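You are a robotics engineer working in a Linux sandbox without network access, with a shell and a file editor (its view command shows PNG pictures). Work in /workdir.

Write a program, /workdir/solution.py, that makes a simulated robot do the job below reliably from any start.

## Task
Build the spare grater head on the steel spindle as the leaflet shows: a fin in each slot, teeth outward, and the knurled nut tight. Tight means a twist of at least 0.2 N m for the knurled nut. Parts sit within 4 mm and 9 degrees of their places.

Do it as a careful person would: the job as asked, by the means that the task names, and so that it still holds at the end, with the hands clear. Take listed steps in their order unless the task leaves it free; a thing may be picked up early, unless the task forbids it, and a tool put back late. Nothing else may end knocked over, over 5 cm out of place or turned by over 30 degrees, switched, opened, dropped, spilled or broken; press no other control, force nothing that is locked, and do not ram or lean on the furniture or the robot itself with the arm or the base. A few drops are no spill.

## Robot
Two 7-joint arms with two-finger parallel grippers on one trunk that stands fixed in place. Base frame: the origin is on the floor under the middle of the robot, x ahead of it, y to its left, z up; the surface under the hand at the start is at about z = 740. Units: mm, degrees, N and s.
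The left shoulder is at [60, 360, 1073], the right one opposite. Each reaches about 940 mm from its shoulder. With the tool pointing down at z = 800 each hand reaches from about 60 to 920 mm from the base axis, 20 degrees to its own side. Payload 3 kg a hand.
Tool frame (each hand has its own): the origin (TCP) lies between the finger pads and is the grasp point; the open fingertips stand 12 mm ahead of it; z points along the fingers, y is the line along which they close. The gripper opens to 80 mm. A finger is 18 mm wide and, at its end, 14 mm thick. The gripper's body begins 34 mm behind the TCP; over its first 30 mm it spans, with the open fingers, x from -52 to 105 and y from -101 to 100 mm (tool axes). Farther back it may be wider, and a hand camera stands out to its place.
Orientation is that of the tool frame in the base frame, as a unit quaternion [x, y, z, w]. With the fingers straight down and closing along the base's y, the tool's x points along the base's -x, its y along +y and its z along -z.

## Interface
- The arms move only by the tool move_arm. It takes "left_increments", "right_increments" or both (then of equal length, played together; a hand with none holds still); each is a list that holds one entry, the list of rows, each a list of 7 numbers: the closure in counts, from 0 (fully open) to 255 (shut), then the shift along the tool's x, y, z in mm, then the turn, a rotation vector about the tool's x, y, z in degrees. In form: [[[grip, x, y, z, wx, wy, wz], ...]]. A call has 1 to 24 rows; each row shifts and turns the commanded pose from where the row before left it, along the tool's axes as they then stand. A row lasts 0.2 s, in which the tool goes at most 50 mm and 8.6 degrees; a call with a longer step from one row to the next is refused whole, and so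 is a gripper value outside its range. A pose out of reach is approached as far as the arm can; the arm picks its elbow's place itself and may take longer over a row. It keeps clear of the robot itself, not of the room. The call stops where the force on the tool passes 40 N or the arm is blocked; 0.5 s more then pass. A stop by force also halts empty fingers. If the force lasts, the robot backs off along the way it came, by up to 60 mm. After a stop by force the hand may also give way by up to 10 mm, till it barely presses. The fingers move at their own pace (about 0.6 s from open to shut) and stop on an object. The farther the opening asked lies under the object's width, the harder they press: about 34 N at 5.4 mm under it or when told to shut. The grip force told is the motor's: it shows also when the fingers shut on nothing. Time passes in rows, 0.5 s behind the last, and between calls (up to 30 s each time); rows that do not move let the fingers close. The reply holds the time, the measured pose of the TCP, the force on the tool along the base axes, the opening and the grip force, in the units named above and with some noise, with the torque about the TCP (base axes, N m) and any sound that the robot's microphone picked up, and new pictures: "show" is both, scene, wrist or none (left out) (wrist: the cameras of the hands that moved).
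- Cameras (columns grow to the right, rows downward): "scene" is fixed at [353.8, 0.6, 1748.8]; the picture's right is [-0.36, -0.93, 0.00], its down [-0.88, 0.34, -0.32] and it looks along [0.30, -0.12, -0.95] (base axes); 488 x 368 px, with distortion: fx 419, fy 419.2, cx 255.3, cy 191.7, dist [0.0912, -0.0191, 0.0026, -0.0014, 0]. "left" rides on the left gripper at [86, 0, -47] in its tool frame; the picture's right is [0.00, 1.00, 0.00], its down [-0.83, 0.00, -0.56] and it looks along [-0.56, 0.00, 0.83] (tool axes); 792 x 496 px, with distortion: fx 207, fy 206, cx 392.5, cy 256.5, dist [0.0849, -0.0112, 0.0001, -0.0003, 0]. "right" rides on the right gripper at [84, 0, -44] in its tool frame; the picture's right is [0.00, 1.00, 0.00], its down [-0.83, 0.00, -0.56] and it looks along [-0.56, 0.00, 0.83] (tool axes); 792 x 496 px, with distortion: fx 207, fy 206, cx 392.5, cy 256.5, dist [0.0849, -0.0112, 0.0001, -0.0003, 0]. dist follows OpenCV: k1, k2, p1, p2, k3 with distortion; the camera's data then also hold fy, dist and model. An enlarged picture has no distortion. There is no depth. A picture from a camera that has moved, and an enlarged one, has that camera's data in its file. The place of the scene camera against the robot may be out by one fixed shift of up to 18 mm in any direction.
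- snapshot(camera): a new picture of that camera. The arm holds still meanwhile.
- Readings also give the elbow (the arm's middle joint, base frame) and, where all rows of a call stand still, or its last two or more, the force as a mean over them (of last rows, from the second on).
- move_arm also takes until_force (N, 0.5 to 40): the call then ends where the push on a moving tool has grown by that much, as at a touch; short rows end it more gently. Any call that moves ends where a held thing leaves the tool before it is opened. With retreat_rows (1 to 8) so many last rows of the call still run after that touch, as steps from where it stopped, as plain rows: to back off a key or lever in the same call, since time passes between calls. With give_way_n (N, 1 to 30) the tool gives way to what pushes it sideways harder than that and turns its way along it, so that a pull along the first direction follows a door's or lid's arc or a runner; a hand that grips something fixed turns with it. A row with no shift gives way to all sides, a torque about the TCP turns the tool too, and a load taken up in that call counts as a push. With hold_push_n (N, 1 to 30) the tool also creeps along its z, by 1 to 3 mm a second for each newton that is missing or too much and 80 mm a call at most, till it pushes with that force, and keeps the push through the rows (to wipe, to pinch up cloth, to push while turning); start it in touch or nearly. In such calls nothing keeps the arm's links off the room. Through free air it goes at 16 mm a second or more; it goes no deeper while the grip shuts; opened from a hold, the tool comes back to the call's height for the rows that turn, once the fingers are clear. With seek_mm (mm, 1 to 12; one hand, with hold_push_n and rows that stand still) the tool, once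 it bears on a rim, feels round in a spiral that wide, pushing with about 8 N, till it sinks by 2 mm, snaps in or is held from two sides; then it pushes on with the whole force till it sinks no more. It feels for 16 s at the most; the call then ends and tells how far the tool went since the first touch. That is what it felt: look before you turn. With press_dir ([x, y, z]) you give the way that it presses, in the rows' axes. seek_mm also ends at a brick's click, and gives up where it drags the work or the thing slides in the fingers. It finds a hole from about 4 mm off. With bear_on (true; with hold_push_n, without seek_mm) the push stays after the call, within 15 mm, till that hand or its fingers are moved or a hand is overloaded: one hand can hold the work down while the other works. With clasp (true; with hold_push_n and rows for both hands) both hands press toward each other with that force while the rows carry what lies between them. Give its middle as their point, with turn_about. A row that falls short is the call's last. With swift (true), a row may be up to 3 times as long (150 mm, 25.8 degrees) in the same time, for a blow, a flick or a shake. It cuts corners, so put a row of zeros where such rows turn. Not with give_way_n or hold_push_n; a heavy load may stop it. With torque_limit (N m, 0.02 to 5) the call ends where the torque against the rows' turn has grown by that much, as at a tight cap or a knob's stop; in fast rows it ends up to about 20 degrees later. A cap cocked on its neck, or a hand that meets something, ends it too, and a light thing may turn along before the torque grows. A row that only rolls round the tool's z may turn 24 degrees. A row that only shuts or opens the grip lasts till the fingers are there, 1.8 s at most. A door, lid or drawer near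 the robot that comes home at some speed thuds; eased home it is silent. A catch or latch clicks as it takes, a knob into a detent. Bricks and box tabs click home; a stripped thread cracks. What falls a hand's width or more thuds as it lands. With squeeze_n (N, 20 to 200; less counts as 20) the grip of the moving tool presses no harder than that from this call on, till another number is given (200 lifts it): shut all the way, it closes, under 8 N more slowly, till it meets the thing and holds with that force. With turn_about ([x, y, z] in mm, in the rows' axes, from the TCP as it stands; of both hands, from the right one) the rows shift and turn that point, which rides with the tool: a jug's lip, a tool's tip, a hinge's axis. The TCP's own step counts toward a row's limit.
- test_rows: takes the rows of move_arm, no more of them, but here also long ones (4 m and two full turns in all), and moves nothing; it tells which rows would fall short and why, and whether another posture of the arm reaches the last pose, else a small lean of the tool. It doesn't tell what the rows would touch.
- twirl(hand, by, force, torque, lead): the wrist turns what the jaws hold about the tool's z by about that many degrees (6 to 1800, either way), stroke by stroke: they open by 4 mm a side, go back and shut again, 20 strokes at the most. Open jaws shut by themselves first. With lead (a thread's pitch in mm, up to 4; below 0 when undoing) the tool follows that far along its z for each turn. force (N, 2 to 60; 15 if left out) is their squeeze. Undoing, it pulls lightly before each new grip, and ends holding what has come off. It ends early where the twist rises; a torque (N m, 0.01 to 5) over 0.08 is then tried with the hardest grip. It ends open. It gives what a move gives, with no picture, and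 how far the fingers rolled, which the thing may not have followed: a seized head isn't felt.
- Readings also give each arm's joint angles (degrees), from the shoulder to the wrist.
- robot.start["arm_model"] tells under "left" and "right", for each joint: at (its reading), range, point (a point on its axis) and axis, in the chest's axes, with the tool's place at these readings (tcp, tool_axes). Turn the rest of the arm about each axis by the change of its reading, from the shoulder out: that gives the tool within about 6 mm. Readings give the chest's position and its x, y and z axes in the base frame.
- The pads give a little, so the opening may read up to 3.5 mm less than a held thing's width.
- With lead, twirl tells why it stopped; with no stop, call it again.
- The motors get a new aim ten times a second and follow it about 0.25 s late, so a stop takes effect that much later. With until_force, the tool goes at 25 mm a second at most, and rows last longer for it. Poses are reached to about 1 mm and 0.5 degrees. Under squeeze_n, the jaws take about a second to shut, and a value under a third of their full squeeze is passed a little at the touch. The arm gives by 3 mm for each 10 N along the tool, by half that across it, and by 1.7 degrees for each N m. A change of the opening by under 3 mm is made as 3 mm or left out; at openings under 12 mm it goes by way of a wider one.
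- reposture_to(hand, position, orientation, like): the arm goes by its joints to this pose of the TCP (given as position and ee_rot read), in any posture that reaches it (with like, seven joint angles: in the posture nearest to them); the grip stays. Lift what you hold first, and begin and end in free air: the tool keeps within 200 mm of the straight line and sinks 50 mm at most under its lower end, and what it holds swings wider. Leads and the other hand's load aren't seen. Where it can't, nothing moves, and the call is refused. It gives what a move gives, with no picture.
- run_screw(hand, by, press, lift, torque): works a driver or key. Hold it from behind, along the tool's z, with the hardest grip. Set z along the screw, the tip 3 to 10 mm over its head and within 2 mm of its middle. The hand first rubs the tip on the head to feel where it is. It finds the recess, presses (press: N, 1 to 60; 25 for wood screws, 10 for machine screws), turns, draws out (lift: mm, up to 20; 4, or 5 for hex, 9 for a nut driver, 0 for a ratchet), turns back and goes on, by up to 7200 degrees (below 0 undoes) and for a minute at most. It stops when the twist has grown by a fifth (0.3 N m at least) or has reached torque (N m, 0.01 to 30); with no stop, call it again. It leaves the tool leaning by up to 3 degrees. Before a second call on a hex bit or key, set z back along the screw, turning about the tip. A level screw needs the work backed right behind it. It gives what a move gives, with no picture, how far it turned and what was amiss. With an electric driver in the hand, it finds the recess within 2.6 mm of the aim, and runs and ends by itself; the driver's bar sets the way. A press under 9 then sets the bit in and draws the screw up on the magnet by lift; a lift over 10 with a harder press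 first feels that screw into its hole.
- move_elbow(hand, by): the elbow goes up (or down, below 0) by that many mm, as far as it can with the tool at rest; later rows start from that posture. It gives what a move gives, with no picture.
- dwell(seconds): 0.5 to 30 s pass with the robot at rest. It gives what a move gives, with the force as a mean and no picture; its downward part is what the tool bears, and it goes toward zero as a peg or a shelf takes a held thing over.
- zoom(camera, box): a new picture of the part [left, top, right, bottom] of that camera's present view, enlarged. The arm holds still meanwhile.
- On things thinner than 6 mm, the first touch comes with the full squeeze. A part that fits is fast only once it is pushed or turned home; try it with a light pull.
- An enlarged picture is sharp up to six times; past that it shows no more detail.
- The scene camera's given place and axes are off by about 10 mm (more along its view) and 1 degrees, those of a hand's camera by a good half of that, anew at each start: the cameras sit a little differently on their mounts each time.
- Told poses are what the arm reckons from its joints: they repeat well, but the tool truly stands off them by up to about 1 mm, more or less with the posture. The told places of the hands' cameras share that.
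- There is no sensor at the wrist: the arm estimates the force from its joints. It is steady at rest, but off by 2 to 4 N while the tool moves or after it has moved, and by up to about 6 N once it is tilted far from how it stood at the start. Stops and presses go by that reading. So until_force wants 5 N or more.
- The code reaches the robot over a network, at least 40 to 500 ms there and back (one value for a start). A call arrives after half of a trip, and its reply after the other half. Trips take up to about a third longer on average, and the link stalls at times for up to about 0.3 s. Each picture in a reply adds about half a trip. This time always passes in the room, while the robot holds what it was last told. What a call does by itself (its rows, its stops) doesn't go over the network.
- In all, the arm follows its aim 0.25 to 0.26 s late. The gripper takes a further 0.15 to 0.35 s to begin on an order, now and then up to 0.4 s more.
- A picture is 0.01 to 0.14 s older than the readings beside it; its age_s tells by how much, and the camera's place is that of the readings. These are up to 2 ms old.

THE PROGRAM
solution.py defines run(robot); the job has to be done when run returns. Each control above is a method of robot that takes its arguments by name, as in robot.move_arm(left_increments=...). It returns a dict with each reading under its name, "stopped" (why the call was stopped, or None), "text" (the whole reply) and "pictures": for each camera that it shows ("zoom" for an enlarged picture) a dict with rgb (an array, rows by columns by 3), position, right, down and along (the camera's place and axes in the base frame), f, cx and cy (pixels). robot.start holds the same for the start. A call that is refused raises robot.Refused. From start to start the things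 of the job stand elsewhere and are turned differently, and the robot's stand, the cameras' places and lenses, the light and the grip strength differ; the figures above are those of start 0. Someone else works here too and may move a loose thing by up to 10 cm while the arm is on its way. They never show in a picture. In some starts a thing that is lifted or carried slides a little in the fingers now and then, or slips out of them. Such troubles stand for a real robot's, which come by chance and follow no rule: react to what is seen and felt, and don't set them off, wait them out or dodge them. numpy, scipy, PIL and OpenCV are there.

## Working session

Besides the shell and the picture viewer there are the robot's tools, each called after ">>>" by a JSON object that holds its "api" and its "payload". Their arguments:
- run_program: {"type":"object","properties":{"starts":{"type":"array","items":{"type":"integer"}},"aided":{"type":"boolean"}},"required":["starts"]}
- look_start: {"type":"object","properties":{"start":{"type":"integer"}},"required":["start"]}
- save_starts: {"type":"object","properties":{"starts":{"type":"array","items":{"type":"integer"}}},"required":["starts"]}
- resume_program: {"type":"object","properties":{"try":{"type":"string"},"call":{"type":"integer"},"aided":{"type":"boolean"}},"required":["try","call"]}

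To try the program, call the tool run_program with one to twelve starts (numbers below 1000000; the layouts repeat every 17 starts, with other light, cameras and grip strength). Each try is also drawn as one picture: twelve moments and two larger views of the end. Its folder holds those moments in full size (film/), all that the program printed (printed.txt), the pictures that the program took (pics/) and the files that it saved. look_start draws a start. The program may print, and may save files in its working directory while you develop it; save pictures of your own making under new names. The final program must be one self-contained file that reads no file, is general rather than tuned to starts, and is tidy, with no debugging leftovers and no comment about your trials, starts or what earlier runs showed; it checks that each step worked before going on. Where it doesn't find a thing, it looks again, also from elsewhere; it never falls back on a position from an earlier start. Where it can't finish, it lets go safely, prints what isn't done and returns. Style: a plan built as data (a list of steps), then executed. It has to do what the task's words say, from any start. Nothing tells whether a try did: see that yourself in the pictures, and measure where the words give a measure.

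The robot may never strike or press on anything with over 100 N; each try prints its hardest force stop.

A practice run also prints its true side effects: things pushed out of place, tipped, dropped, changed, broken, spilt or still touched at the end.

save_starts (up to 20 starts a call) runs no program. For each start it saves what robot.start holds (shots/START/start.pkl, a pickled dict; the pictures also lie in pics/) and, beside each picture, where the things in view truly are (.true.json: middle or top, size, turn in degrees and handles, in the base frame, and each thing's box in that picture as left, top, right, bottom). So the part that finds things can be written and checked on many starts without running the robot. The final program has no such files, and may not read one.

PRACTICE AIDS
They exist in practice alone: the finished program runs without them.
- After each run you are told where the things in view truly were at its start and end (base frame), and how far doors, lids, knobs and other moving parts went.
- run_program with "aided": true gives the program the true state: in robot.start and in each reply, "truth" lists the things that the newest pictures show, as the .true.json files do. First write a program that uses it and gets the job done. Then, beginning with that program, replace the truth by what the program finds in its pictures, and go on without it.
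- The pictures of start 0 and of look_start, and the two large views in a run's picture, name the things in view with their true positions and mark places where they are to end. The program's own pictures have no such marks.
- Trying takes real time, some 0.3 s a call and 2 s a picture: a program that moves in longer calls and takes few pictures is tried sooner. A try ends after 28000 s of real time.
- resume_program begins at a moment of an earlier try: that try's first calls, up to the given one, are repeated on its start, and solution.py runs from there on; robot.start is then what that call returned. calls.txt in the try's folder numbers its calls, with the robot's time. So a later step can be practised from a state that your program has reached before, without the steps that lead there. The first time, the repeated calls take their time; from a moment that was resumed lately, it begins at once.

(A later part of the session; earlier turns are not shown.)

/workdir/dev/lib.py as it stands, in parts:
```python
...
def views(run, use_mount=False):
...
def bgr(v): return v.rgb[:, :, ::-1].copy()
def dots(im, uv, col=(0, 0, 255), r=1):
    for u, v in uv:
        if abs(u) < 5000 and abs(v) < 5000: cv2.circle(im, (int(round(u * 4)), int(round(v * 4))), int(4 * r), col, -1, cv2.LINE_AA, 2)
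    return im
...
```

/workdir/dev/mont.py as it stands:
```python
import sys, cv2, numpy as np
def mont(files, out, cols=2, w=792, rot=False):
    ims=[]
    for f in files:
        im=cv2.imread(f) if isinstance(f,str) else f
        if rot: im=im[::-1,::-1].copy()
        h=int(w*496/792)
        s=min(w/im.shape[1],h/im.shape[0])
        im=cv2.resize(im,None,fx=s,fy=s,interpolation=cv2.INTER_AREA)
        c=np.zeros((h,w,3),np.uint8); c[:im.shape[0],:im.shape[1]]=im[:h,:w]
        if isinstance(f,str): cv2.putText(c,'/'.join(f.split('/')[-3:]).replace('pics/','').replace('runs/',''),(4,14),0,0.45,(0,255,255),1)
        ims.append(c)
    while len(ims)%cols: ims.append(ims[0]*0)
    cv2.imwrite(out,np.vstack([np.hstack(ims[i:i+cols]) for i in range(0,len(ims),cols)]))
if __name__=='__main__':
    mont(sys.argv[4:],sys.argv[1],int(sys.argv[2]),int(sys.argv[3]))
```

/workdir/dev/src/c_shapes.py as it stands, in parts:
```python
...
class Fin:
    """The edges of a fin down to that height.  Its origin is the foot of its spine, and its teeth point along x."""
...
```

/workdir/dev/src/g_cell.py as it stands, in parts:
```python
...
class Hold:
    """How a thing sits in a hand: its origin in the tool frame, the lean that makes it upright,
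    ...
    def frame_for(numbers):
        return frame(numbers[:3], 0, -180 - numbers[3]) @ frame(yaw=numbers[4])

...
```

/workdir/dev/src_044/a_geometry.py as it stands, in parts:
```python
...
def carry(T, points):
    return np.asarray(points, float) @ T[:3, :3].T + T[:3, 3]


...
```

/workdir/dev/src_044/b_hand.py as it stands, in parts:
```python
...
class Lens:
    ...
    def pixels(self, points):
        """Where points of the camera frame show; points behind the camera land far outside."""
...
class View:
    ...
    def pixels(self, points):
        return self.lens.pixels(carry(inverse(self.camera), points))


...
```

>>> {"api": "resume_program", "payload": {"try": "045_start63", "call": 322, "aided": true}}

```text
start 63: the program ran to its end; ended at 439 s after 20 calls; force stops 0; side effects: gh fin6 is still touched; picture: runs/047_start63/film.png
truly, at the start (base frame, mm): brass back plate middle [713.0, 46.0, 760.0], turned -14.0 degrees; slotted hub middle [395.0, -85.0, 747.0], turned 36.0 degrees; toothed fin middle [501.0, 38.0, 772.0], turned -179.0 degrees; toothed fin middle [502.0, 0.0, 772.0], turned -179.0 degrees; toothed fin middle [502.0, -38.0, 772.0], turned -179.0 degrees; toothed fin middle [503.0, -76.0, 772.0], turned -179.0 degrees; toothed fin middle [503.0, -114.0, 772.0], turned -179.0 degrees; toothed fin middle [504.0, -152.0, 772.0], turned -179.0 degrees; toothed fin middle [504.0, -190.0, 772.0], turned -179.0 degrees; toothed fin middle [505.0, -228.0, 772.0], turned -179.0 degrees; nose cap middle [381.0, -218.0, 749.0], turned 28.0 degrees; fibre washer middle [641.0, 64.0, 759.0], turned -14.0 degrees; knurled nut middle [651.0, -206.0, 750.0], turned 141.0 degrees; steel spindle middle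 [635.0, -95.0, 825.0], turned -90.0 degrees; head leaflet middle [806.0, -300.0, 873.0], turned -89.0 degrees; perforated sleeve middle [545.0, 235.0, 769.0], turned 0.0 degrees
truly, at the end (base frame, mm): brass back plate middle [635.0, -95.0, 810.0], turned -154.0 degrees; slotted hub middle [635.0, -95.0, 819.0], turned 0.0 degrees; toothed fin middle [636.0, -72.0, 844.0], turned 90.0 degrees; toothed fin middle [502.0, -1.0, 772.0], turned -179.0 degrees; toothed fin middle [502.0, -39.0, 772.0], turned -179.0 degrees; toothed fin middle [503.0, -77.0, 772.0], turned -179.0 degrees; toothed fin middle [503.0, -115.0, 772.0], turned -179.0 degrees; toothed fin middle [504.0, -153.0, 772.0], turned -179.0 degrees; toothed fin middle [597.0, -333.0, 1079.0], turned -180.0 degrees; toothed fin middle [659.0, -94.0, 844.0], turned 0.0 degrees; nose cap middle [381.0, -218.0, 749.0], turned 28.0 degrees; fibre washer middle [641.0, 64.0, 759.0], turned -14.0 degrees; knurled nut middle [601.0, -331.0, 750.0], turned 136.0 degrees; head leaflet middle [806.0, -300.0, 873.0], turned -89.0 degrees; perforated sleeve middle [545.0, 235.0, 769.0], turned 0.0 degrees; steel spindle middle [635.0, -95.0, 825.0], turned -90.0 degrees
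[ 471.    -1.6 1001.4] 0.6 [{'name': 'toothed fin', 'centre': [477.0, -1.0, 981.0], 'size': [26.0, 2.0, 56.0], 'yaw': -180.0, 'tilt': 9, 'foot_top_z': [951.0, 1011.0]}]
```

```bash
cd /workdir; export OMP_NUM_THREADS=1; cat > dev/t40.py <<'E'
from lib import *
V,H,_=views('runs/047_start63',True); v=V[0]; T=v.rec['held']; im=bgr(v)
dots(im,v.pixels(carry(T@Hold.frame_for(v.rec['hold']),Fin(0).marks[:,:3])))
g=np.array([(x,14.5,z) for x in (-9,0,9) for z in (-6,0,6,12)]); dots(im,v.pixels(carry(T,g)),(0,255,0),1.5)
cv2.imwrite('tmp/m.png',np.hstack([cv2.resize(bgr(v)[:,200:600],None,fx=1.6,fy=1.6),cv2.resize(im[:,200:600],None,fx=1.6,fy=1.6)]))
E
python3 dev/t40.py
```

```text
(no output)
```

View /workdir/tmp/m.png

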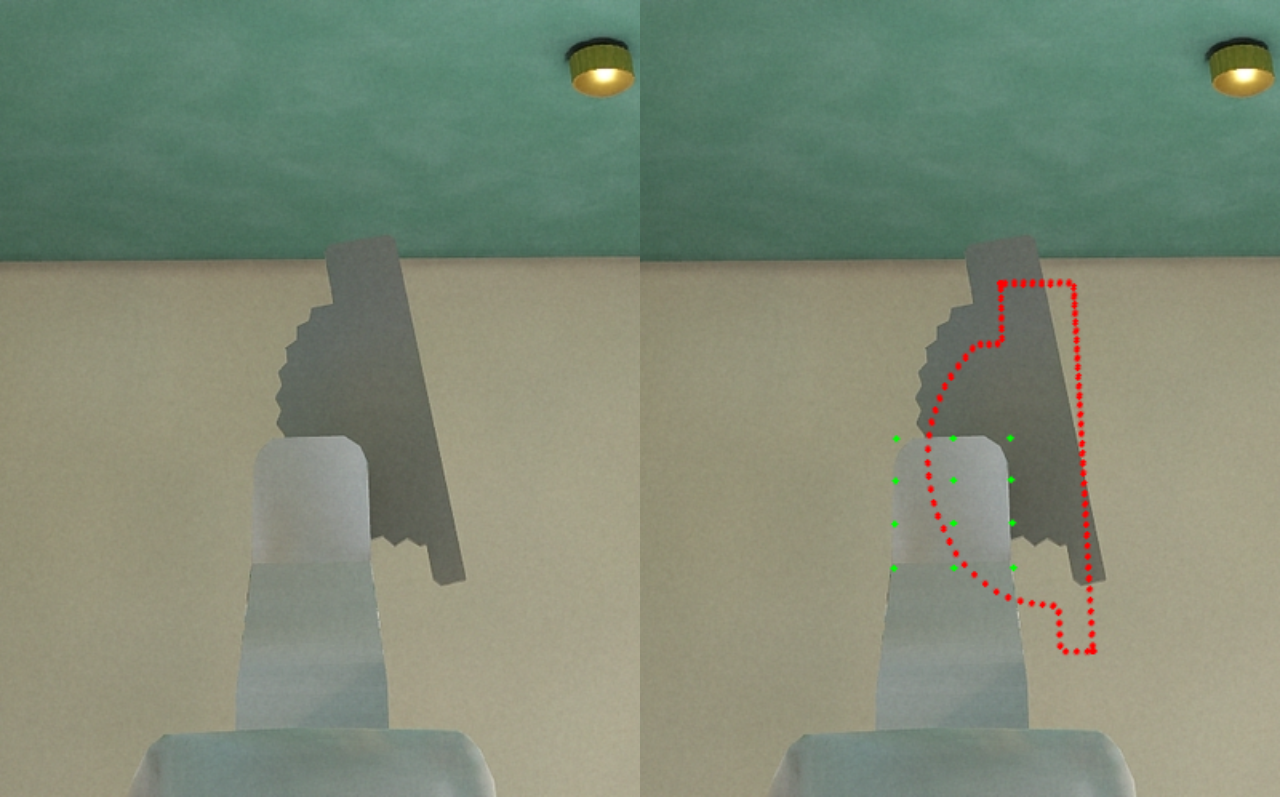

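```bash
cd /workdir && wc -l dev/src/*.py && cat dev/src/j_fins.py
```

```text
    93 dev/src/a_geometry.py
   282 dev/src/b_hand.py
   151 dev/src/c_shapes.py
   115 dev/src/d_fit.py
   172 dev/src/e_map.py
   174 dev/src/f_bench.py
   153 dev/src/g_cell.py
   212 dev/src/h_look.py
   323 dev/src/i_parts.py
   270 dev/src/j_fins.py
    79 dev/src/k_job.py
  2024 total
# ---------------------------------------------------------------- the fins

def lying_fin(middle, yaw, roll, pitch=0.0):
    """A fin with its length along a yaw; at a roll of 0 or 180 it lies flat."""
    return frame(middle, yaw, 90 + pitch) @ frame(yaw=90 + roll) @ frame(-FIN_MIDDLE)


class FinWork(Handling):
    # the tool's yaw less the fin's, and its lean
    GRIPS = ((180, 0), (180, 3), (0, 0), (180, 6), (180, 9), (0, -3), (0, -6), (0, -9), (180, -6))
    OFFSETS = sorted(product(np.arange(-3, 5) * 1.3 + 0.4, (-0.8, 0, 0.8)), key=lambda o: abs(o[0]) + 4 * abs(o[1]))
    LIES = ((0, 0, 0.8), (0, 0, 14.8), (90, 0, 13), (0, 20, 8), (0, -20, 8), (30, 0, 8), (-30, 0, 8))    # roll, pitch, height
    # a point of the fin, the tool's yaw less that of the fin's length, and the width; only the first allows a hand-over
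    PINCHES = ((12.9, 21, 0, 25.8), (12.9, 28, 180, 25.8), (3, 28, 90, 56), (3, 28, -90, 56))
    MEETING = (470.0, 0, 1000)

    @staticmethod
    def fin_ways(hand, place, grip, lifts, opening, **more):
        """The fingers on the outer top of a fin that stands upright."""
        turn, lean = grip
        point = carry(place, (21.5, 0, 41 + abs(lean) / 2))
        for yaw in hand.yaws(point, 360, yaw_of(place) + turn):
            yield Way(hand, [np.r_[point + [0, 0, lift], yaw, lean] for lift in lifts], finger_points(opening, 0), **more)

    def holder_ways(self, hand, grip):
        places = {fin: self.bench.place_of('holder') @ HOLDER_SLOTS[fin] for fin in self.bench.fins}
        return [way for fin, place in places.items() for way in self.fin_ways(
            hand, place, grip, (75, 25, 0), 14, thing=fin, rank=1000 * self.bench.balks[fin] - hand.outward * place[1, 3])]

    def take_fin(self, angle):
        """Takes a fin from the holder so that it can go into this slot of the hub.  Gives no hand if that fin is gone."""
        heights, slot = self.bench.heights(['fins']), self.bench.hub @ frame(yaw=angle) @ FIN_IN_HUB
        ways = [way for hand in self.hands for rank, grip in enumerate(self.GRIPS)
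                if any(self.clearance(way, heights) for way in self.holder_ways(hand, grip))
                for way in self.fin_ways(hand, slot, grip, (50, 0), 8, rank=rank + (hand.side == 'left') / 2, thing=grip)]
        for way in ways:
            way.rank += 1000 * max(0, way.strain - 0.993)
        way = self.choose(ways, self.bench.heights(['spindle']), 'the slot')
        hand, grip = way.hand, way.thing
        way = self.choose(self.holder_ways(hand, grip), heights, 'a fin')
        holder, fin = self.bench.place_of('holder'), way.thing
        hand.jaws(14)
        views = self.look_along(way, carry(holder @ HOLDER_SLOTS[fin], lattice((-22, -35, -4), (36, 35, 58), 200)))
        for view in views: keep('find fin', view, guess=holder, fin=fin)  #DEV
        holder, share = measure(views, Holder(fin), holder, [4, 4, 0.7, 0, 0, 1.5], hunt=50)
        place, fin_share = measure(views, Fin(11), holder @ HOLDER_SLOTS[fin], [0.4, 0.4, 0.2, 0, 0, 0.3], hunt=0)
        log('fin', fin, holder[:3, 3], yaw_of(holder), share, (inverse(holder @ HOLDER_SLOTS[fin]) @ place)[:3, 3], fin_share)  #DEV
        if fin_share < 0.35 and fin in self.bench.lifted:
            self.bench.fins.remove(fin)
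            return None
        self.bench.balks[fin] += 1
        if share < 0.35:
            raise Trouble('the fin holder is not where it was')
        self.bench.places['holder'] = holder
        hand.settle(next(self.fin_ways(hand, place, grip, (23,), 14)).poses[0])
        if not hand.sink(23, shift=4):
            raise Trouble('the fingers met something on their way to a fin')
        self.bench.lifted.add(fin)
        self.shut_on(hand, Hold.of(fin, hand.tool, place, FIN_BULK), 1.5, 0.9)
        self.bench.balks[fin] = 0
        hand.rise(14, shift=5)
        return hand

    @staticmethod
    def over_slot(hand, slot, lift, offset=(0, 0)):
        """The pose that has the held fin so far above its place in a slot."""
        yaw = min(hand.yaws(slot[:3, 3], 360, yaw_of(slot) - hand.hold.numbers[4]), default=None)
        if yaw is None:
            raise NoWay('the wrist does not turn far enough for the slot')
        return hand.hold.pose(carry(slot, (*offset, lift)), yaw)

    def plant_fin(self, hand, base, shape, slot, region):
        """Puts the held fin into a slot of the hub or of the holder.  Gives the frame of that base as it was seen."""
        hold = hand.hold
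        views = self.look_along(Way(hand, [self.over_slot(hand, base @ slot, lift) for lift in (50, 20)], None), region)
        for view in views: keep('base for fin', view, guess=base, slot=slot, hold=hold.numbers)  #DEV
        base, share = measure(views, shape, base, [1.5, 1.5, 0.7, 0, 0, 2], hunt=30)
        log('base', base[:3, 3], yaw_of(base), share)  #DEV
        if share < 0.1:
            raise Trouble('the slot is not where it was')
        lift = 17
        for offset in self.OFFSETS:
            hand.settle(self.over_slot(hand, base @ slot, lift, offset), hold.numbers[:3])
            hand.sink(lift + 1, shift=1.5)
            depth = (inverse(base @ slot) @ hand.tool @ hold.frame)[2, 3]
            log('down', np.array(offset), (inverse(base @ slot) @ hand.tool @ hold.frame)[:3, 3], bool(hand.reading['stopped']), hand.reading[hand.side + '_wrist_force'])  #DEV
            if depth < 7:
                hand.release(8)
                hand.rise(25, shift=10)
                return base
            lift = max(depth, 10) + 2
            hand.rise(lift - depth)
        raise Trouble('the fin does not go into its slot')

    def insert_fin(self, angle):
        hand = self.busy_hand()
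        while not hand or hand.hold.thing not in self.bench.fins:
            if hand or not self.bench.fins:
                self.return_fin(hand)
            hand = self.take_fin(angle)
        fin, hub = hand.hold.thing, self.bench.hub
        self.bench.hub = self.plant_fin(hand, hub, HUB_SHAPE, frame(yaw=angle) @ FIN_IN_HUB, around(hub, 29, 15))
        self.bench.fins.remove(fin)

    def is_filled(self, angle):
        """Sees whether a fin stands in a slot: from above, its rim shows as a grey or a sharp stripe on the hub's blue edge."""
        view = self.look_down(44, 100)
        keep('seat fin', view, guess=self.bench.hub, angle=angle)  #DEV
        hub, _ = measure([view], HUB_SHAPE, self.bench.hub, [1.5, 1.5, 0.5, 0, 0, 1.5], hunt=20)
        along, across = np.meshgrid(np.arange(21, 26.6, 0.5), np.arange(-5, 5.1, 0.25), indexing='ij')
        rgb = colours_at(view, carry(hub @ frame(yaw=angle), np.dstack([along, across, np.full(along.shape, 14)])))
        blueness, shade = np.diff(chroma(rgb))[..., 0], np.sqrt(255.0 * rgb[-5:])
        grey = np.median(blueness.min(1)) < 0.4 * np.median(blueness)
        sharp = np.median(np.linalg.norm(shade[:, 4:] - shade[:, :-4], axis=2).max(1)) > 45
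        log('seat fin', grey, sharp)  #DEV
        if grey or sharp:
            self.bench.filled.append(angle)
        return grey or sharp

    # ------------------------------------------------------------ a fin that was dropped

    def fin_near(self, point):
        """The frame of a fin that lies or stands near a point of the table, if there is one."""
        guesses = [lying_fin(point + [0, 0, height], yaw, face + roll, pitch)
                   for roll, pitch, height in self.LIES for face in (0, 180) for yaw in range(0, 360, 8)]
        place, share = best_of(self.look_at(point), Fin(0), guesses)
        log('stray', point, carry(place, FIN_MIDDLE), bearing(place[:3, 2]), 'tilt', np.degrees(np.arccos(abs(place[2, 1]))), share)  #DEV
        return place if share > 0.6 and carry(place, FIN_MIDDLE)[2] > self.bench.table - 5 else None

    def find_strays(self):
        """Looks for all fins that are neither in the holder nor in the hub."""
        bench = self.bench
        self.survey()
        for point in bench.news([bench.place_of('holder')[:3, 3], *self.losses()])[:6]:
            with suppress(Trouble):
                place = self.fin_near(point)
                if place is not None and all(np.linalg.norm(place - known) > 8 for known in bench.strays):
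                    bench.strays.append(place)
            if len(bench.strays) + len(bench.filled) == len(SLOT_ANGLES):
                break
        if not bench.strays:
            raise Trouble('a fin is not to be seen')
        bench.map_clutter()

    def pinch_ways(self, place, pinches):
        return [self.pinch_way(hand, carry(place, (u, 0, v)) - [0, 0, 1], yaw, width, rank)
                for rank, (u, v, turn, width) in enumerate(pinches) for hand in self.hands
                for yaw in hand.yaws(place[:3, 3], 360, bearing(place[:3, 2]) + turn)]

    def pinch_room(self, place, heights):
        """The room for the pinch that allows a hand-over."""
        return max((self.clearance(way, heights) for way in self.pinch_ways(place, self.PINCHES[:1])), default=0)

    def draw_out(self, place):
        """Drags a fin so that it ends flat and in the open.  Gives the point where it should be then.

        One that stands is tipped over sideways; one that leans is drawn by its low end, so that its prop stays.
        """
        heights, middle, bulk = self.bench.heights(), carry(place, FIN_MIDDLE), carry(place, FIN_BULK)
        stands, below = abs(place[2, 1]) < 0.7, np.r_[middle[:2], self.bench.table]

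        def merit(shift):
            sideways = abs(place[:3, 1] @ shift) / np.linalg.norm(shift)
            return 5 * self.pinch_room(lying_fin(below + shift, bearing(place[:3, 2]), 0), heights) + 100 * stands * sideways

        tops = np.vstack([low_side(bulk), sorted(carry(place, FIN_FACE), key=lambda point: point[2])]) + [0, 0, 3]
        shift = self.drag([np.r_[middle[:2], bulk[:, 2].max()]] if stands else tops, bulk, merit)
        return below + (15 * shift / np.linalg.norm(shift) if stands else shift)

    def lift_flat_fin(self, place):
        """Pinches a flat fin for a hand-over.  Where there is no room for that, lays it in the open and gives that point."""
        heights = self.bench.heights()
        plan = self.choose(self.pinch_ways(place, self.PINCHES), heights, 'the dropped fin')
        place = lying_fin(carry(place, FIN_MIDDLE), bearing(place[:3, 2]), 180 * (place[2, 1] < 0))
        plan.hand.jaws(plan.thing + 8)
        views = self.look_along(plan, around(frame(carry(place, FIN_MIDDLE)), 36, 0))
        for view in views: keep('flat fin', view, guess=place)  #DEV
        place, share = measure(views, Fin(0), place, [3, 3, 3, 0, 3, 0])
        log('flat fin', carry(place, FIN_MIDDLE), bearing(place[:3, 2]), share, 'pinch', plan.rank)  #DEV
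        way = next((way for way in self.pinch_ways(place, self.PINCHES) if way.hand is plan.hand and way.rank == plan.rank), None)
        if share < 0.4 or not way:
            raise Trouble('the dropped fin is not where it was')
        if not way.rank:
            return self.pinch(way, 'fin', place, FIN_BULK)
        under = frame(carry(place, FIN_MIDDLE) - [0, 0, 1], bearing(place[:3, 2]))
        self.pinch(way, 'flat fin', under, carry(inverse(under) @ place, FIN_BULK))
        return self.set_down(way.hand, lambda there: self.pinch_room(there @ inverse(under) @ place, heights) >= 10)[:3, 3]

    def pinch_stray(self, place):
        for _ in range(5):
            try:
                if abs(place[2, 1]) < 0.98:
                    raise NoWay('the dropped fin does not lie flat')
                point = self.lift_flat_fin(place)
            except NoWay:
                if self.busy_hand():
                    raise
                point = self.draw_out(place)
            if self.busy_hand():
                return self.busy_hand()
            place = self.fin_near(point)
            if place is None:
                break
        raise Trouble('the dropped fin did not come to lie in the open')

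    def hand_over(self, giver):
        """The hand that has a fin by its edges holds it upright, and the other takes it by its faces from above."""
        taker, level = self.other(giver), np.array([*self.MEETING, -90 * giver.outward, 0])
        self.travel(giver, level)
        taker.jaws(24)
        try:
            giver.go(level - [0, 0, 0, 0, 90])
            place = giver.tool @ giver.hold.frame
            view = giver.zoom(around(place, 30, 58))
            keep('offered', view, guess=place)  #DEV
            guess = place  #DEV
            place, share = measure([view], Fin(0), place, [1, 0.5, 3, 3, 3, 1], hunt=40)
            log('offered', (inverse(guess) @ place)[:3].ravel(), share, giver.joints)  #DEV
            if share < 0.35:
                giver.lose()
                raise Trouble('the fin is no longer in the fingertips')
            views, yaw = [], wrap(yaw_of(place), 180)
            for aside, lift in ((45, 75), (45, 35), (0, 35)):
                taker.go(np.r_[carry(place, (21.5, 0, 46 + lift)) + [0, aside * taker.outward, 0], yaw, 0])
                if lift < 50:
                    views.append(taker.zoom(around(place, 30, 60, 25)))
                    keep('taking', views[-1], guess=place)  #DEV
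            guess = place  #DEV
            place, share = measure(views, Fin(33), place, [1.5, 1.5, 1.5, 1, 1, 1])
            log('taking', (inverse(guess) @ place)[:3].ravel(), share)  #DEV
            if share < 0.2:
                raise Trouble('the other hand does not see the fin')
            taker.jaws(12)
            taker.settle(np.r_[carry(place, (21.5, 0, 46)) + [0, 0, 26], wrap(yaw_of(place), 180), 0], within=0.4)
            if not taker.sink(26, shift=3):
                raise Trouble('the fingers met something on their way to the fin')
            self.shut_on(taker, Hold.of('fin', taker.tool, place, FIN_BULK), 1.5, 0.9)
            giver.release(44)
            giver.go(giver.pose + [0, 25 * giver.outward, 0, 0, 0])
        finally:
            home = self.WAITING[taker.side]
            for hand, pose in ((taker, raised(taker.pose, home[2] - taker.pose[2])), (taker, home), (giver, level)):
                hand.resync()
                hand.go(pose)
        return taker

    def return_fin(self, hand=None):
        """Brings a fin that was dropped back into the holder."""
        if hand and hand.hold.thing == 'flat fin':
            self.set_down(hand)
        if not self.busy_hand():
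            self.find_strays()
            hand = self.pinch_stray(self.bench.strays.pop(0))
        if abs(hand.hold.numbers[3]) > 45:
            hand = self.hand_over(hand)
        holder, ways = self.bench.place_of('holder'), []
        empty = [fin for fin in range(len(HOLDER_SLOTS)) if fin not in self.bench.fins]
        for fin in empty:
            slot = holder @ HOLDER_SLOTS[fin]
            with suppress(NoWay):
                ways.append(Way(hand, [self.over_slot(hand, slot, lift) for lift in (50, 14)],
                                np.vstack([finger_points(8, 0), hand.hold.points]), abs(slot[1, 3]), fin))
        fin = self.choose(ways, self.bench.heights(), 'the fin holder').thing
        shape = Holder(open_slots=[other for other in empty if other != fin])
        region = carry(holder @ HOLDER_SLOTS[fin], lattice((-22, -48, 0), (36, 48, 10), 200))
        self.bench.places['holder'] = self.plant_fin(hand, holder, shape, HOLDER_SLOTS[fin], region)
        self.bench.fins.append(fin)
        self.bench.lifted.add(fin)
```

```bash
cd /workdir && cat dev/src/k_job.py dev/src/h_look.py
```

```text
# ---------------------------------------------------------------- the plan

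class Job(PartWork, FinWork):
    TRIES = 12

    def withdraw(self):
        for hand in self.hands:
            self.park(hand)

    def recover(self):
        for hand in self.hands:
            hand.resync()
            log('recover', hand.side, hand.pose, hand.opening, hand.hold is not None)  #DEV
            keep('recover', hand.snapshot())  #DEV
            self.straighten(hand)
        if not self.busy_hand() and self.bench.surveys:
            self.survey()

    def carry_out(self, step):
        """Does a step till its check says that it worked.  Tells whether it did."""
        for attempt in range(self.TRIES):
            self.retrying = attempt > 0
            try:
                if self.retrying:
                    self.recover()
                    if step.check and not self.busy_hand() and step.check(self, *step.arguments):
                        return True
                step.action(self, *step.arguments)
                if not step.check or step.check(self, *step.arguments):
                    return True
                raise Trouble('the check did not show it done')
            except (Trouble, self.robot.Refused) as trouble:
                print(f'Could not {step.name}: {trouble}.')
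                log(f'TROUBLE {step.name}: {trouble}.')  #DEV
        return False

    def give_up(self):
        """Puts down what is held and takes the hands away."""
        for hand in self.hands:
            with suppress(Trouble, self.robot.Refused):
                hand.resync()
                if hand.hold:
                    (self.put_aside if hand.hold.thing in PARTS else self.return_fin)(hand)
            with suppress(Trouble, self.robot.Refused):
                self.straighten(hand)
                self.park(hand)


@dataclass
class Step:
    name: str
    action: object
    check: object = None        # the actions without one raise Trouble where they fail
    arguments: tuple = ()


PLAN = [Step('find the cameras', Job.find_cameras),
        Step('look over the table', Job.survey),
        Step('find the spindle', Job.find_spindle),
        Step('make room round the knurled nut', Job.make_room, None, (NUT,)),
        Step('make room round the nose cap', Job.make_room, None, (CAP,)),
        Step('put on the brass plate', Job.put_on, Job.is_on, (PLATE,)),
        Step('put on the slotted hub', Job.put_on, Job.is_on, (HUB,)),
        *(Step(f'put a fin in the slot at {angle} degrees', Job.insert_fin, Job.is_filled, (angle,)) for angle in SLOT_ANGLES),
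        Step('put on the nose cap', Job.put_on, Job.is_on, (CAP,)),
        Step('put on the red washer', Job.put_on, Job.is_on, (WASHER,)),
        Step('screw the knurled nut tight', Job.screw_on, Job.is_on, (NUT,)),
        Step('take the hands away', Job.withdraw)]


def run(robot):
    job = Job(robot)
    for index, step in enumerate(PLAN):
        log('==', step.name)  #DEV
        if not job.carry_out(step):
            job.give_up()
            print('Not done:', '; '.join(left.name for left in PLAN[index:]))
            return
    print('The grater head is built.')
# ---------------------------------------------------------------- looking

def around(place, radius, top, bottom=0):
    return carry(place, lattice((-radius, -radius, bottom), (radius, radius, top), 200))


class Lookout(Cell):
    SURVEY = {'right': ((520, -260, 1080, 0, 20), (760, -220, 1080, 120, 25)),
              'left': ((520, 120, 1080, 0, 20), (760, 120, 1080, -120, 25))}

    def find_cameras(self):
        """Finds where each camera sits on its hand, from how it sees the finger pads."""
        for hand in self.hands:
            self.park(hand)
            hand.posture = list(hand.joints)
        for hand in self.hands:
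            views = []
            for opening in (24, 80):
                hand.jaws(opening)
                fingers = lattice((-14, -opening / 2 - 22, -14), (14, opening / 2 + 22, 18), 200)
                views.insert(0, hand.zoom(carry(hand.tool, fingers)))
                keep('pads', views[0])  #DEV

            def scene(numbers, count=2):
                return [(view, pads(view.opening), inverse(hand.told_mount @ nudge(numbers))) for view in views[:count]]

            start = max(([0, 0, depth, 0, 0, 0] for depth in range(-33, 34, 3)),
                        key=lambda numbers: Sight(*scene(numbers)[0]).hunt(110)[1])
            numbers, _ = fit(lambda numbers: scene(numbers, 1), start, [6, 6, 4, 0.3, 0.3, 0.3], hunt=110)
            numbers, share = fit(scene, numbers, [6, 6, 4, 0.4, 0.4, 0.4], hunt=20)
            log('pads', hand.side, numbers, share)  #DEV
            if share < 0.4:
                raise Trouble(f'the {hand.side} camera does not show the finger pads')
            hand.mount, hand.pad_views = hand.told_mount @ nudge(numbers), views

    def survey(self):
        """Looks over the whole table from four places, other ones each time."""
        shift = 30 * heading(110 * self.bench.surveys) * (self.bench.surveys > 0)
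        self.bench.surveys += 1
        views = []
        for hand in self.hands[::-1]:
            hand.jaws(80)
            for pose in self.SURVEY[hand.side]:
                self.travel(hand, np.add(pose, [*shift, 0, 0]))
                views.append(hand.snapshot())
                keep('survey', views[-1])  #DEV
        self.bench.read(views)
        log('survey', {getattr(k, 'name', k): np.round([*v[:3, 3], yaw_of(v)], 1).tolist() for k, v in self.bench.places.items()})  #DEV

    def find_spindle(self):
        """Looks at the spindle's stand from several sides, which also settles the cameras' places."""
        for hand in self.hands:
            stand = self.bench.place_of('stand')
            views = []
            for turn, lean, back in ((-65, 0, 222), (0, -8, 294), (65, 0, 222), (10, 0, 130)):
                ways = [Way(hand, [pose_for(stand[:3, 3] - back * heading(yaw) + [0, 0, 277], hand.mount[:3, 3], yaw, lean)],
                            finger_points(80, 80), rank)
                        for rank, yaw in enumerate(bearing(stand[:3, 3] - hand.shoulder) + np.linspace(turn, turn / 2, 4))]
                with suppress(NoWay):
                    self.travel(hand, self.choose(ways, self.bench.heights(), "a view of the spindle's stand").poses[0])
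                    views.append(hand.zoom(around(stand, 48, 32)))
                    keep('foot', views[-1])  #DEV

            def scene(numbers):
                mount = hand.mount @ nudge(numbers[:6])
                return ([(view, pads(view.opening), inverse(mount)) for view in hand.pad_views]
                        + [(view, STAND_SHAPE, inverse(view.tool @ mount) @ frame(numbers[6:9] + astray, numbers[9]))
                           for view, astray in zip(views, numbers[10:].reshape(-1, 3))])

            start = np.r_[np.zeros(6), stand[:3, 3], yaw_of(stand), np.zeros(3 * len(views))]
            numbers, share = fit(scene, start, np.r_[3, 3, 3, 0.7, 0.7, 0.7, 5, 5, 3, 3, np.full(3 * len(views), 0.4)], hunt=40)
            log('stand', hand.side, numbers[:10], share, len(views))  #DEV
            if share < 0.35 or len(views) < 2:
                del self.bench.places['stand']
                raise Trouble("the spindle's stand is not where it seemed to be")
            hand.mount = hand.mount @ nudge(numbers[:6])
            self.bench.places['stand'] = frame(numbers[6:9], numbers[9])
            self.bench.table = numbers[8]

    def look_along(self, way, points):
        """Pictures of some points from the first two poses of a way."""
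        self.travel(way.hand, way.poses[0])
        views = [way.hand.zoom(points)]
        for pose in way.poses[1:2]:
            way.hand.go(pose)
            views.append(way.hand.zoom(points))
        return views

    def look_from(self, eyes, points, what):
        """Pictures of some points from above.  eyes(yaw) lists sets of places for the camera, the best first."""
        middle = points.mean(0)
        ways = [Way(hand, [pose_for(eye, hand.mount[:3, 3], yaw, lean) for eye in places],
                    finger_points(80, 0), 500 * rank, sight=middle)
                for hand in self.hands for lean in (0, 12) for yaw in hand.yaws(middle, 20)
                for rank, places in enumerate(eyes(yaw))]
        for way in ways:
            way.rank += np.linalg.norm((way.poses[0] - way.hand.pose) * [1, 1, 1, 3, 3]) + 4000 * max(0, way.strain - 0.93)
        return self.look_along(self.choose(ways, self.bench.heights(), 'a view of ' + what), points)

    def look_down(self, radius, height):
        """A picture from straight above the spindle, of a ring of this radius at this height."""
        eye = self.bench.on_spindle(TIP + 100)[:3, 3]
        return self.look_from(lambda yaw: [[eye]], carry(self.bench.on_spindle(height), disc(radius)), 'the spindle')[0]

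    def look_at(self, point):
        """Two pictures of a place on the table, from above and a little to either side."""
        def eyes(yaw):
            return [carry(frame(point, yaw), [(-50, -35, height), (-50, 35, height)]) for height in (150, 190, 240)]

        views = self.look_from(eyes, carry(frame(point), disc(90)), 'the table')
        for view in views: keep('look at', view, guess=point)  #DEV
        return views


# ---------------------------------------------------------------- handling things that lie flat or askew

def low_side(bulk):
    """A point between a thing's middle and where it touches the table."""
    return 0.7 * bulk.mean(0) + 0.3 * bulk[bulk[:, 2] < bulk[:, 2].min() + 3].mean(0)


class Handling(Lookout):
    @staticmethod
    def shut_on(hand, hold, width, within):
        opening = hand.opening
        hand.jaws(0)
        log('shut', hand.opening, hand.reading[hand.side + '_gripper_force'], hold.numbers, hand.tool[:3, 3], hand.reading['clock'])  #DEV
        if abs(hand.opening - width) > within:
            hand.jaws(opening)
            raise Trouble('the fingers did not shut on the part')
        hand.hold = hold

    def set_down(self, hand, suits=lambda place: True, first=()):
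        """Puts what a hand holds on a free spot, as nearly upright as the hand can lean there.  Gives its frame."""
        hold, ways = hand.hold, []
        upright, fingers = hold.numbers[3], np.vstack([finger_points(80, 0), hold.points])
        leans = {np.clip(upright, -20 - more, 40 + more) for more in range(0, 21, 4)}
        for (rank, spot), lean in product([*((-100, spot) for spot in first), *enumerate(self.bench.free_spots())], leans):
            for yaw in hand.yaws(spot, 30):
                pose = hold.resting(spot, yaw, lean)
                way = Way(hand, [raised(pose, 14)], fingers, thing=tool_frame(pose) @ hold.frame)
                way.rank = rank + 10 * abs(lean - upright) + 100 * max(0, way.strain - 0.88) + abs(yaw - hand.pose[3]) / 40
                if hand.outline(pose)[:, 2].min() > self.bench.table + 2 and suits(way.thing):
                    ways.append(way)
        way = self.choose(ways, self.bench.heights(), 'a free place')
        self.travel(hand, way.poses[0])
        hand.sink(18)
        hand.release(min(80, hand.opening + 16))
        hand.rise(40)
        return way.thing

    @staticmethod
    def pinch_way(hand, point, yaw, width, rank=0):
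        """The fingertips down to just above this point of a flat thing's underside."""
        poses = [np.r_[point + [0, 0, FINGERTIP + lift], yaw, 0] for lift in (70, 30, 5)]
        return Way(hand, poses, finger_points(width + 8, width), rank, width, point)

    @staticmethod
    def pinch(way, thing, place, bulk):
        """Lifts a flat thing by its edges.  If the fingertips meet what it lies on, they press on that as they shut."""
        hand, width = way.hand, way.thing
        hand.settle(way.poses[-1], within=0.6)
        if hand.sink(11, shift=1):
            hand.jaws(width - 5, squeeze=20)
        else:
            hand.press()
            hand.ask(width - 5)
            hand.press(rows=8, squeeze_n=20)
        log('pinch', hand.opening, hand.reading[hand.side + '_gripper_force'], hand.tool[:3, 3], hand.reading['clock'])  #DEV
        if abs(hand.opening - width) < 2.7:
            gap = hand.tool[2, 3] - FINGERTIP - carry(place, bulk)[:, 2].min()
            hand.hold = Hold.of(thing, hand.tool, frame((0, 0, gap * (abs(gap) < 3))) @ place, bulk)
        else:
            hand.jaws(width + 8)
        hand.rise(30, shift=5)
        if not hand.hold:
            raise Trouble('the fingertips did not catch the flat part')

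    def drag(self, tops, bulk, merit=lambda shift: 0, without=()):
        """Presses the shut fingertips on one of these points of a thing, the first if it can, and draws it to more room.

        merit(shift) tells how much else speaks for a shift.  Gives the shift made.
        """
        if bulk[:, 2].min() > self.bench.table + 6 and np.linalg.norm((bulk.mean(0) - self.bench.on_spindle()[:3, 3])[:2]) > 70:
            raise NoWay('a part cannot be lifted, and lies on something that would be dragged along')
        room, heights, ways = self.bench.room(without), self.bench.heights(without), []
        touches = [Way(hand, [pose_for(top + [0, 0, lift], (-lean / 5, 0, FINGERTIP), yaw, lean) for lift in (10, 3)],
                       finger_points(0, 0), 6 * rank - lean, top) for rank, top in enumerate(tops)
                   for hand in self.hands for lean in (0, -15, -30) for yaw in hand.yaws(top, 15)]
        touches = [touch for _, touch in self.rate(touches, heights)[:30]]
        for turn, length in product(range(0, 360, 30), (40, 80, 120)):
            shift = length * heading(turn)
            free = sum(min(20, room[cells_of(bulk + share * shift)].min()) for share in (0.3, 0.6, 1))
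            rank = length / 10 - merit(shift) - free
            for touch in touches:
                middle, end = (touch.poses[1] + [*(share * shift), 0, 0] for share in (0.5, 1))
                poses = [*touch.poses, middle, raised(end, self.bench.table + 3 - touch.thing[2])]
                ways.append(Way(touch.hand, poses, touch.fingers, touch.rank + rank, shift))
        way = self.choose(ways, heights, 'draw a part out')
        hand = way.hand
        hand.jaws(0)
        self.travel(hand, way.poses[0])
        hand.sink(20, shift=1.5)
        log('drag', way.thing, hand.tool[:3, 3], tops[0])  #DEV
        hand.press(rows=3)
        hand.press(way.thing, rows=24)
        log('  dragged', hand.tool[:3, 3], hand.reading['stopped'])  #DEV
        hand.rise(30)
        hand.jaws(80)
        return way.thing
```

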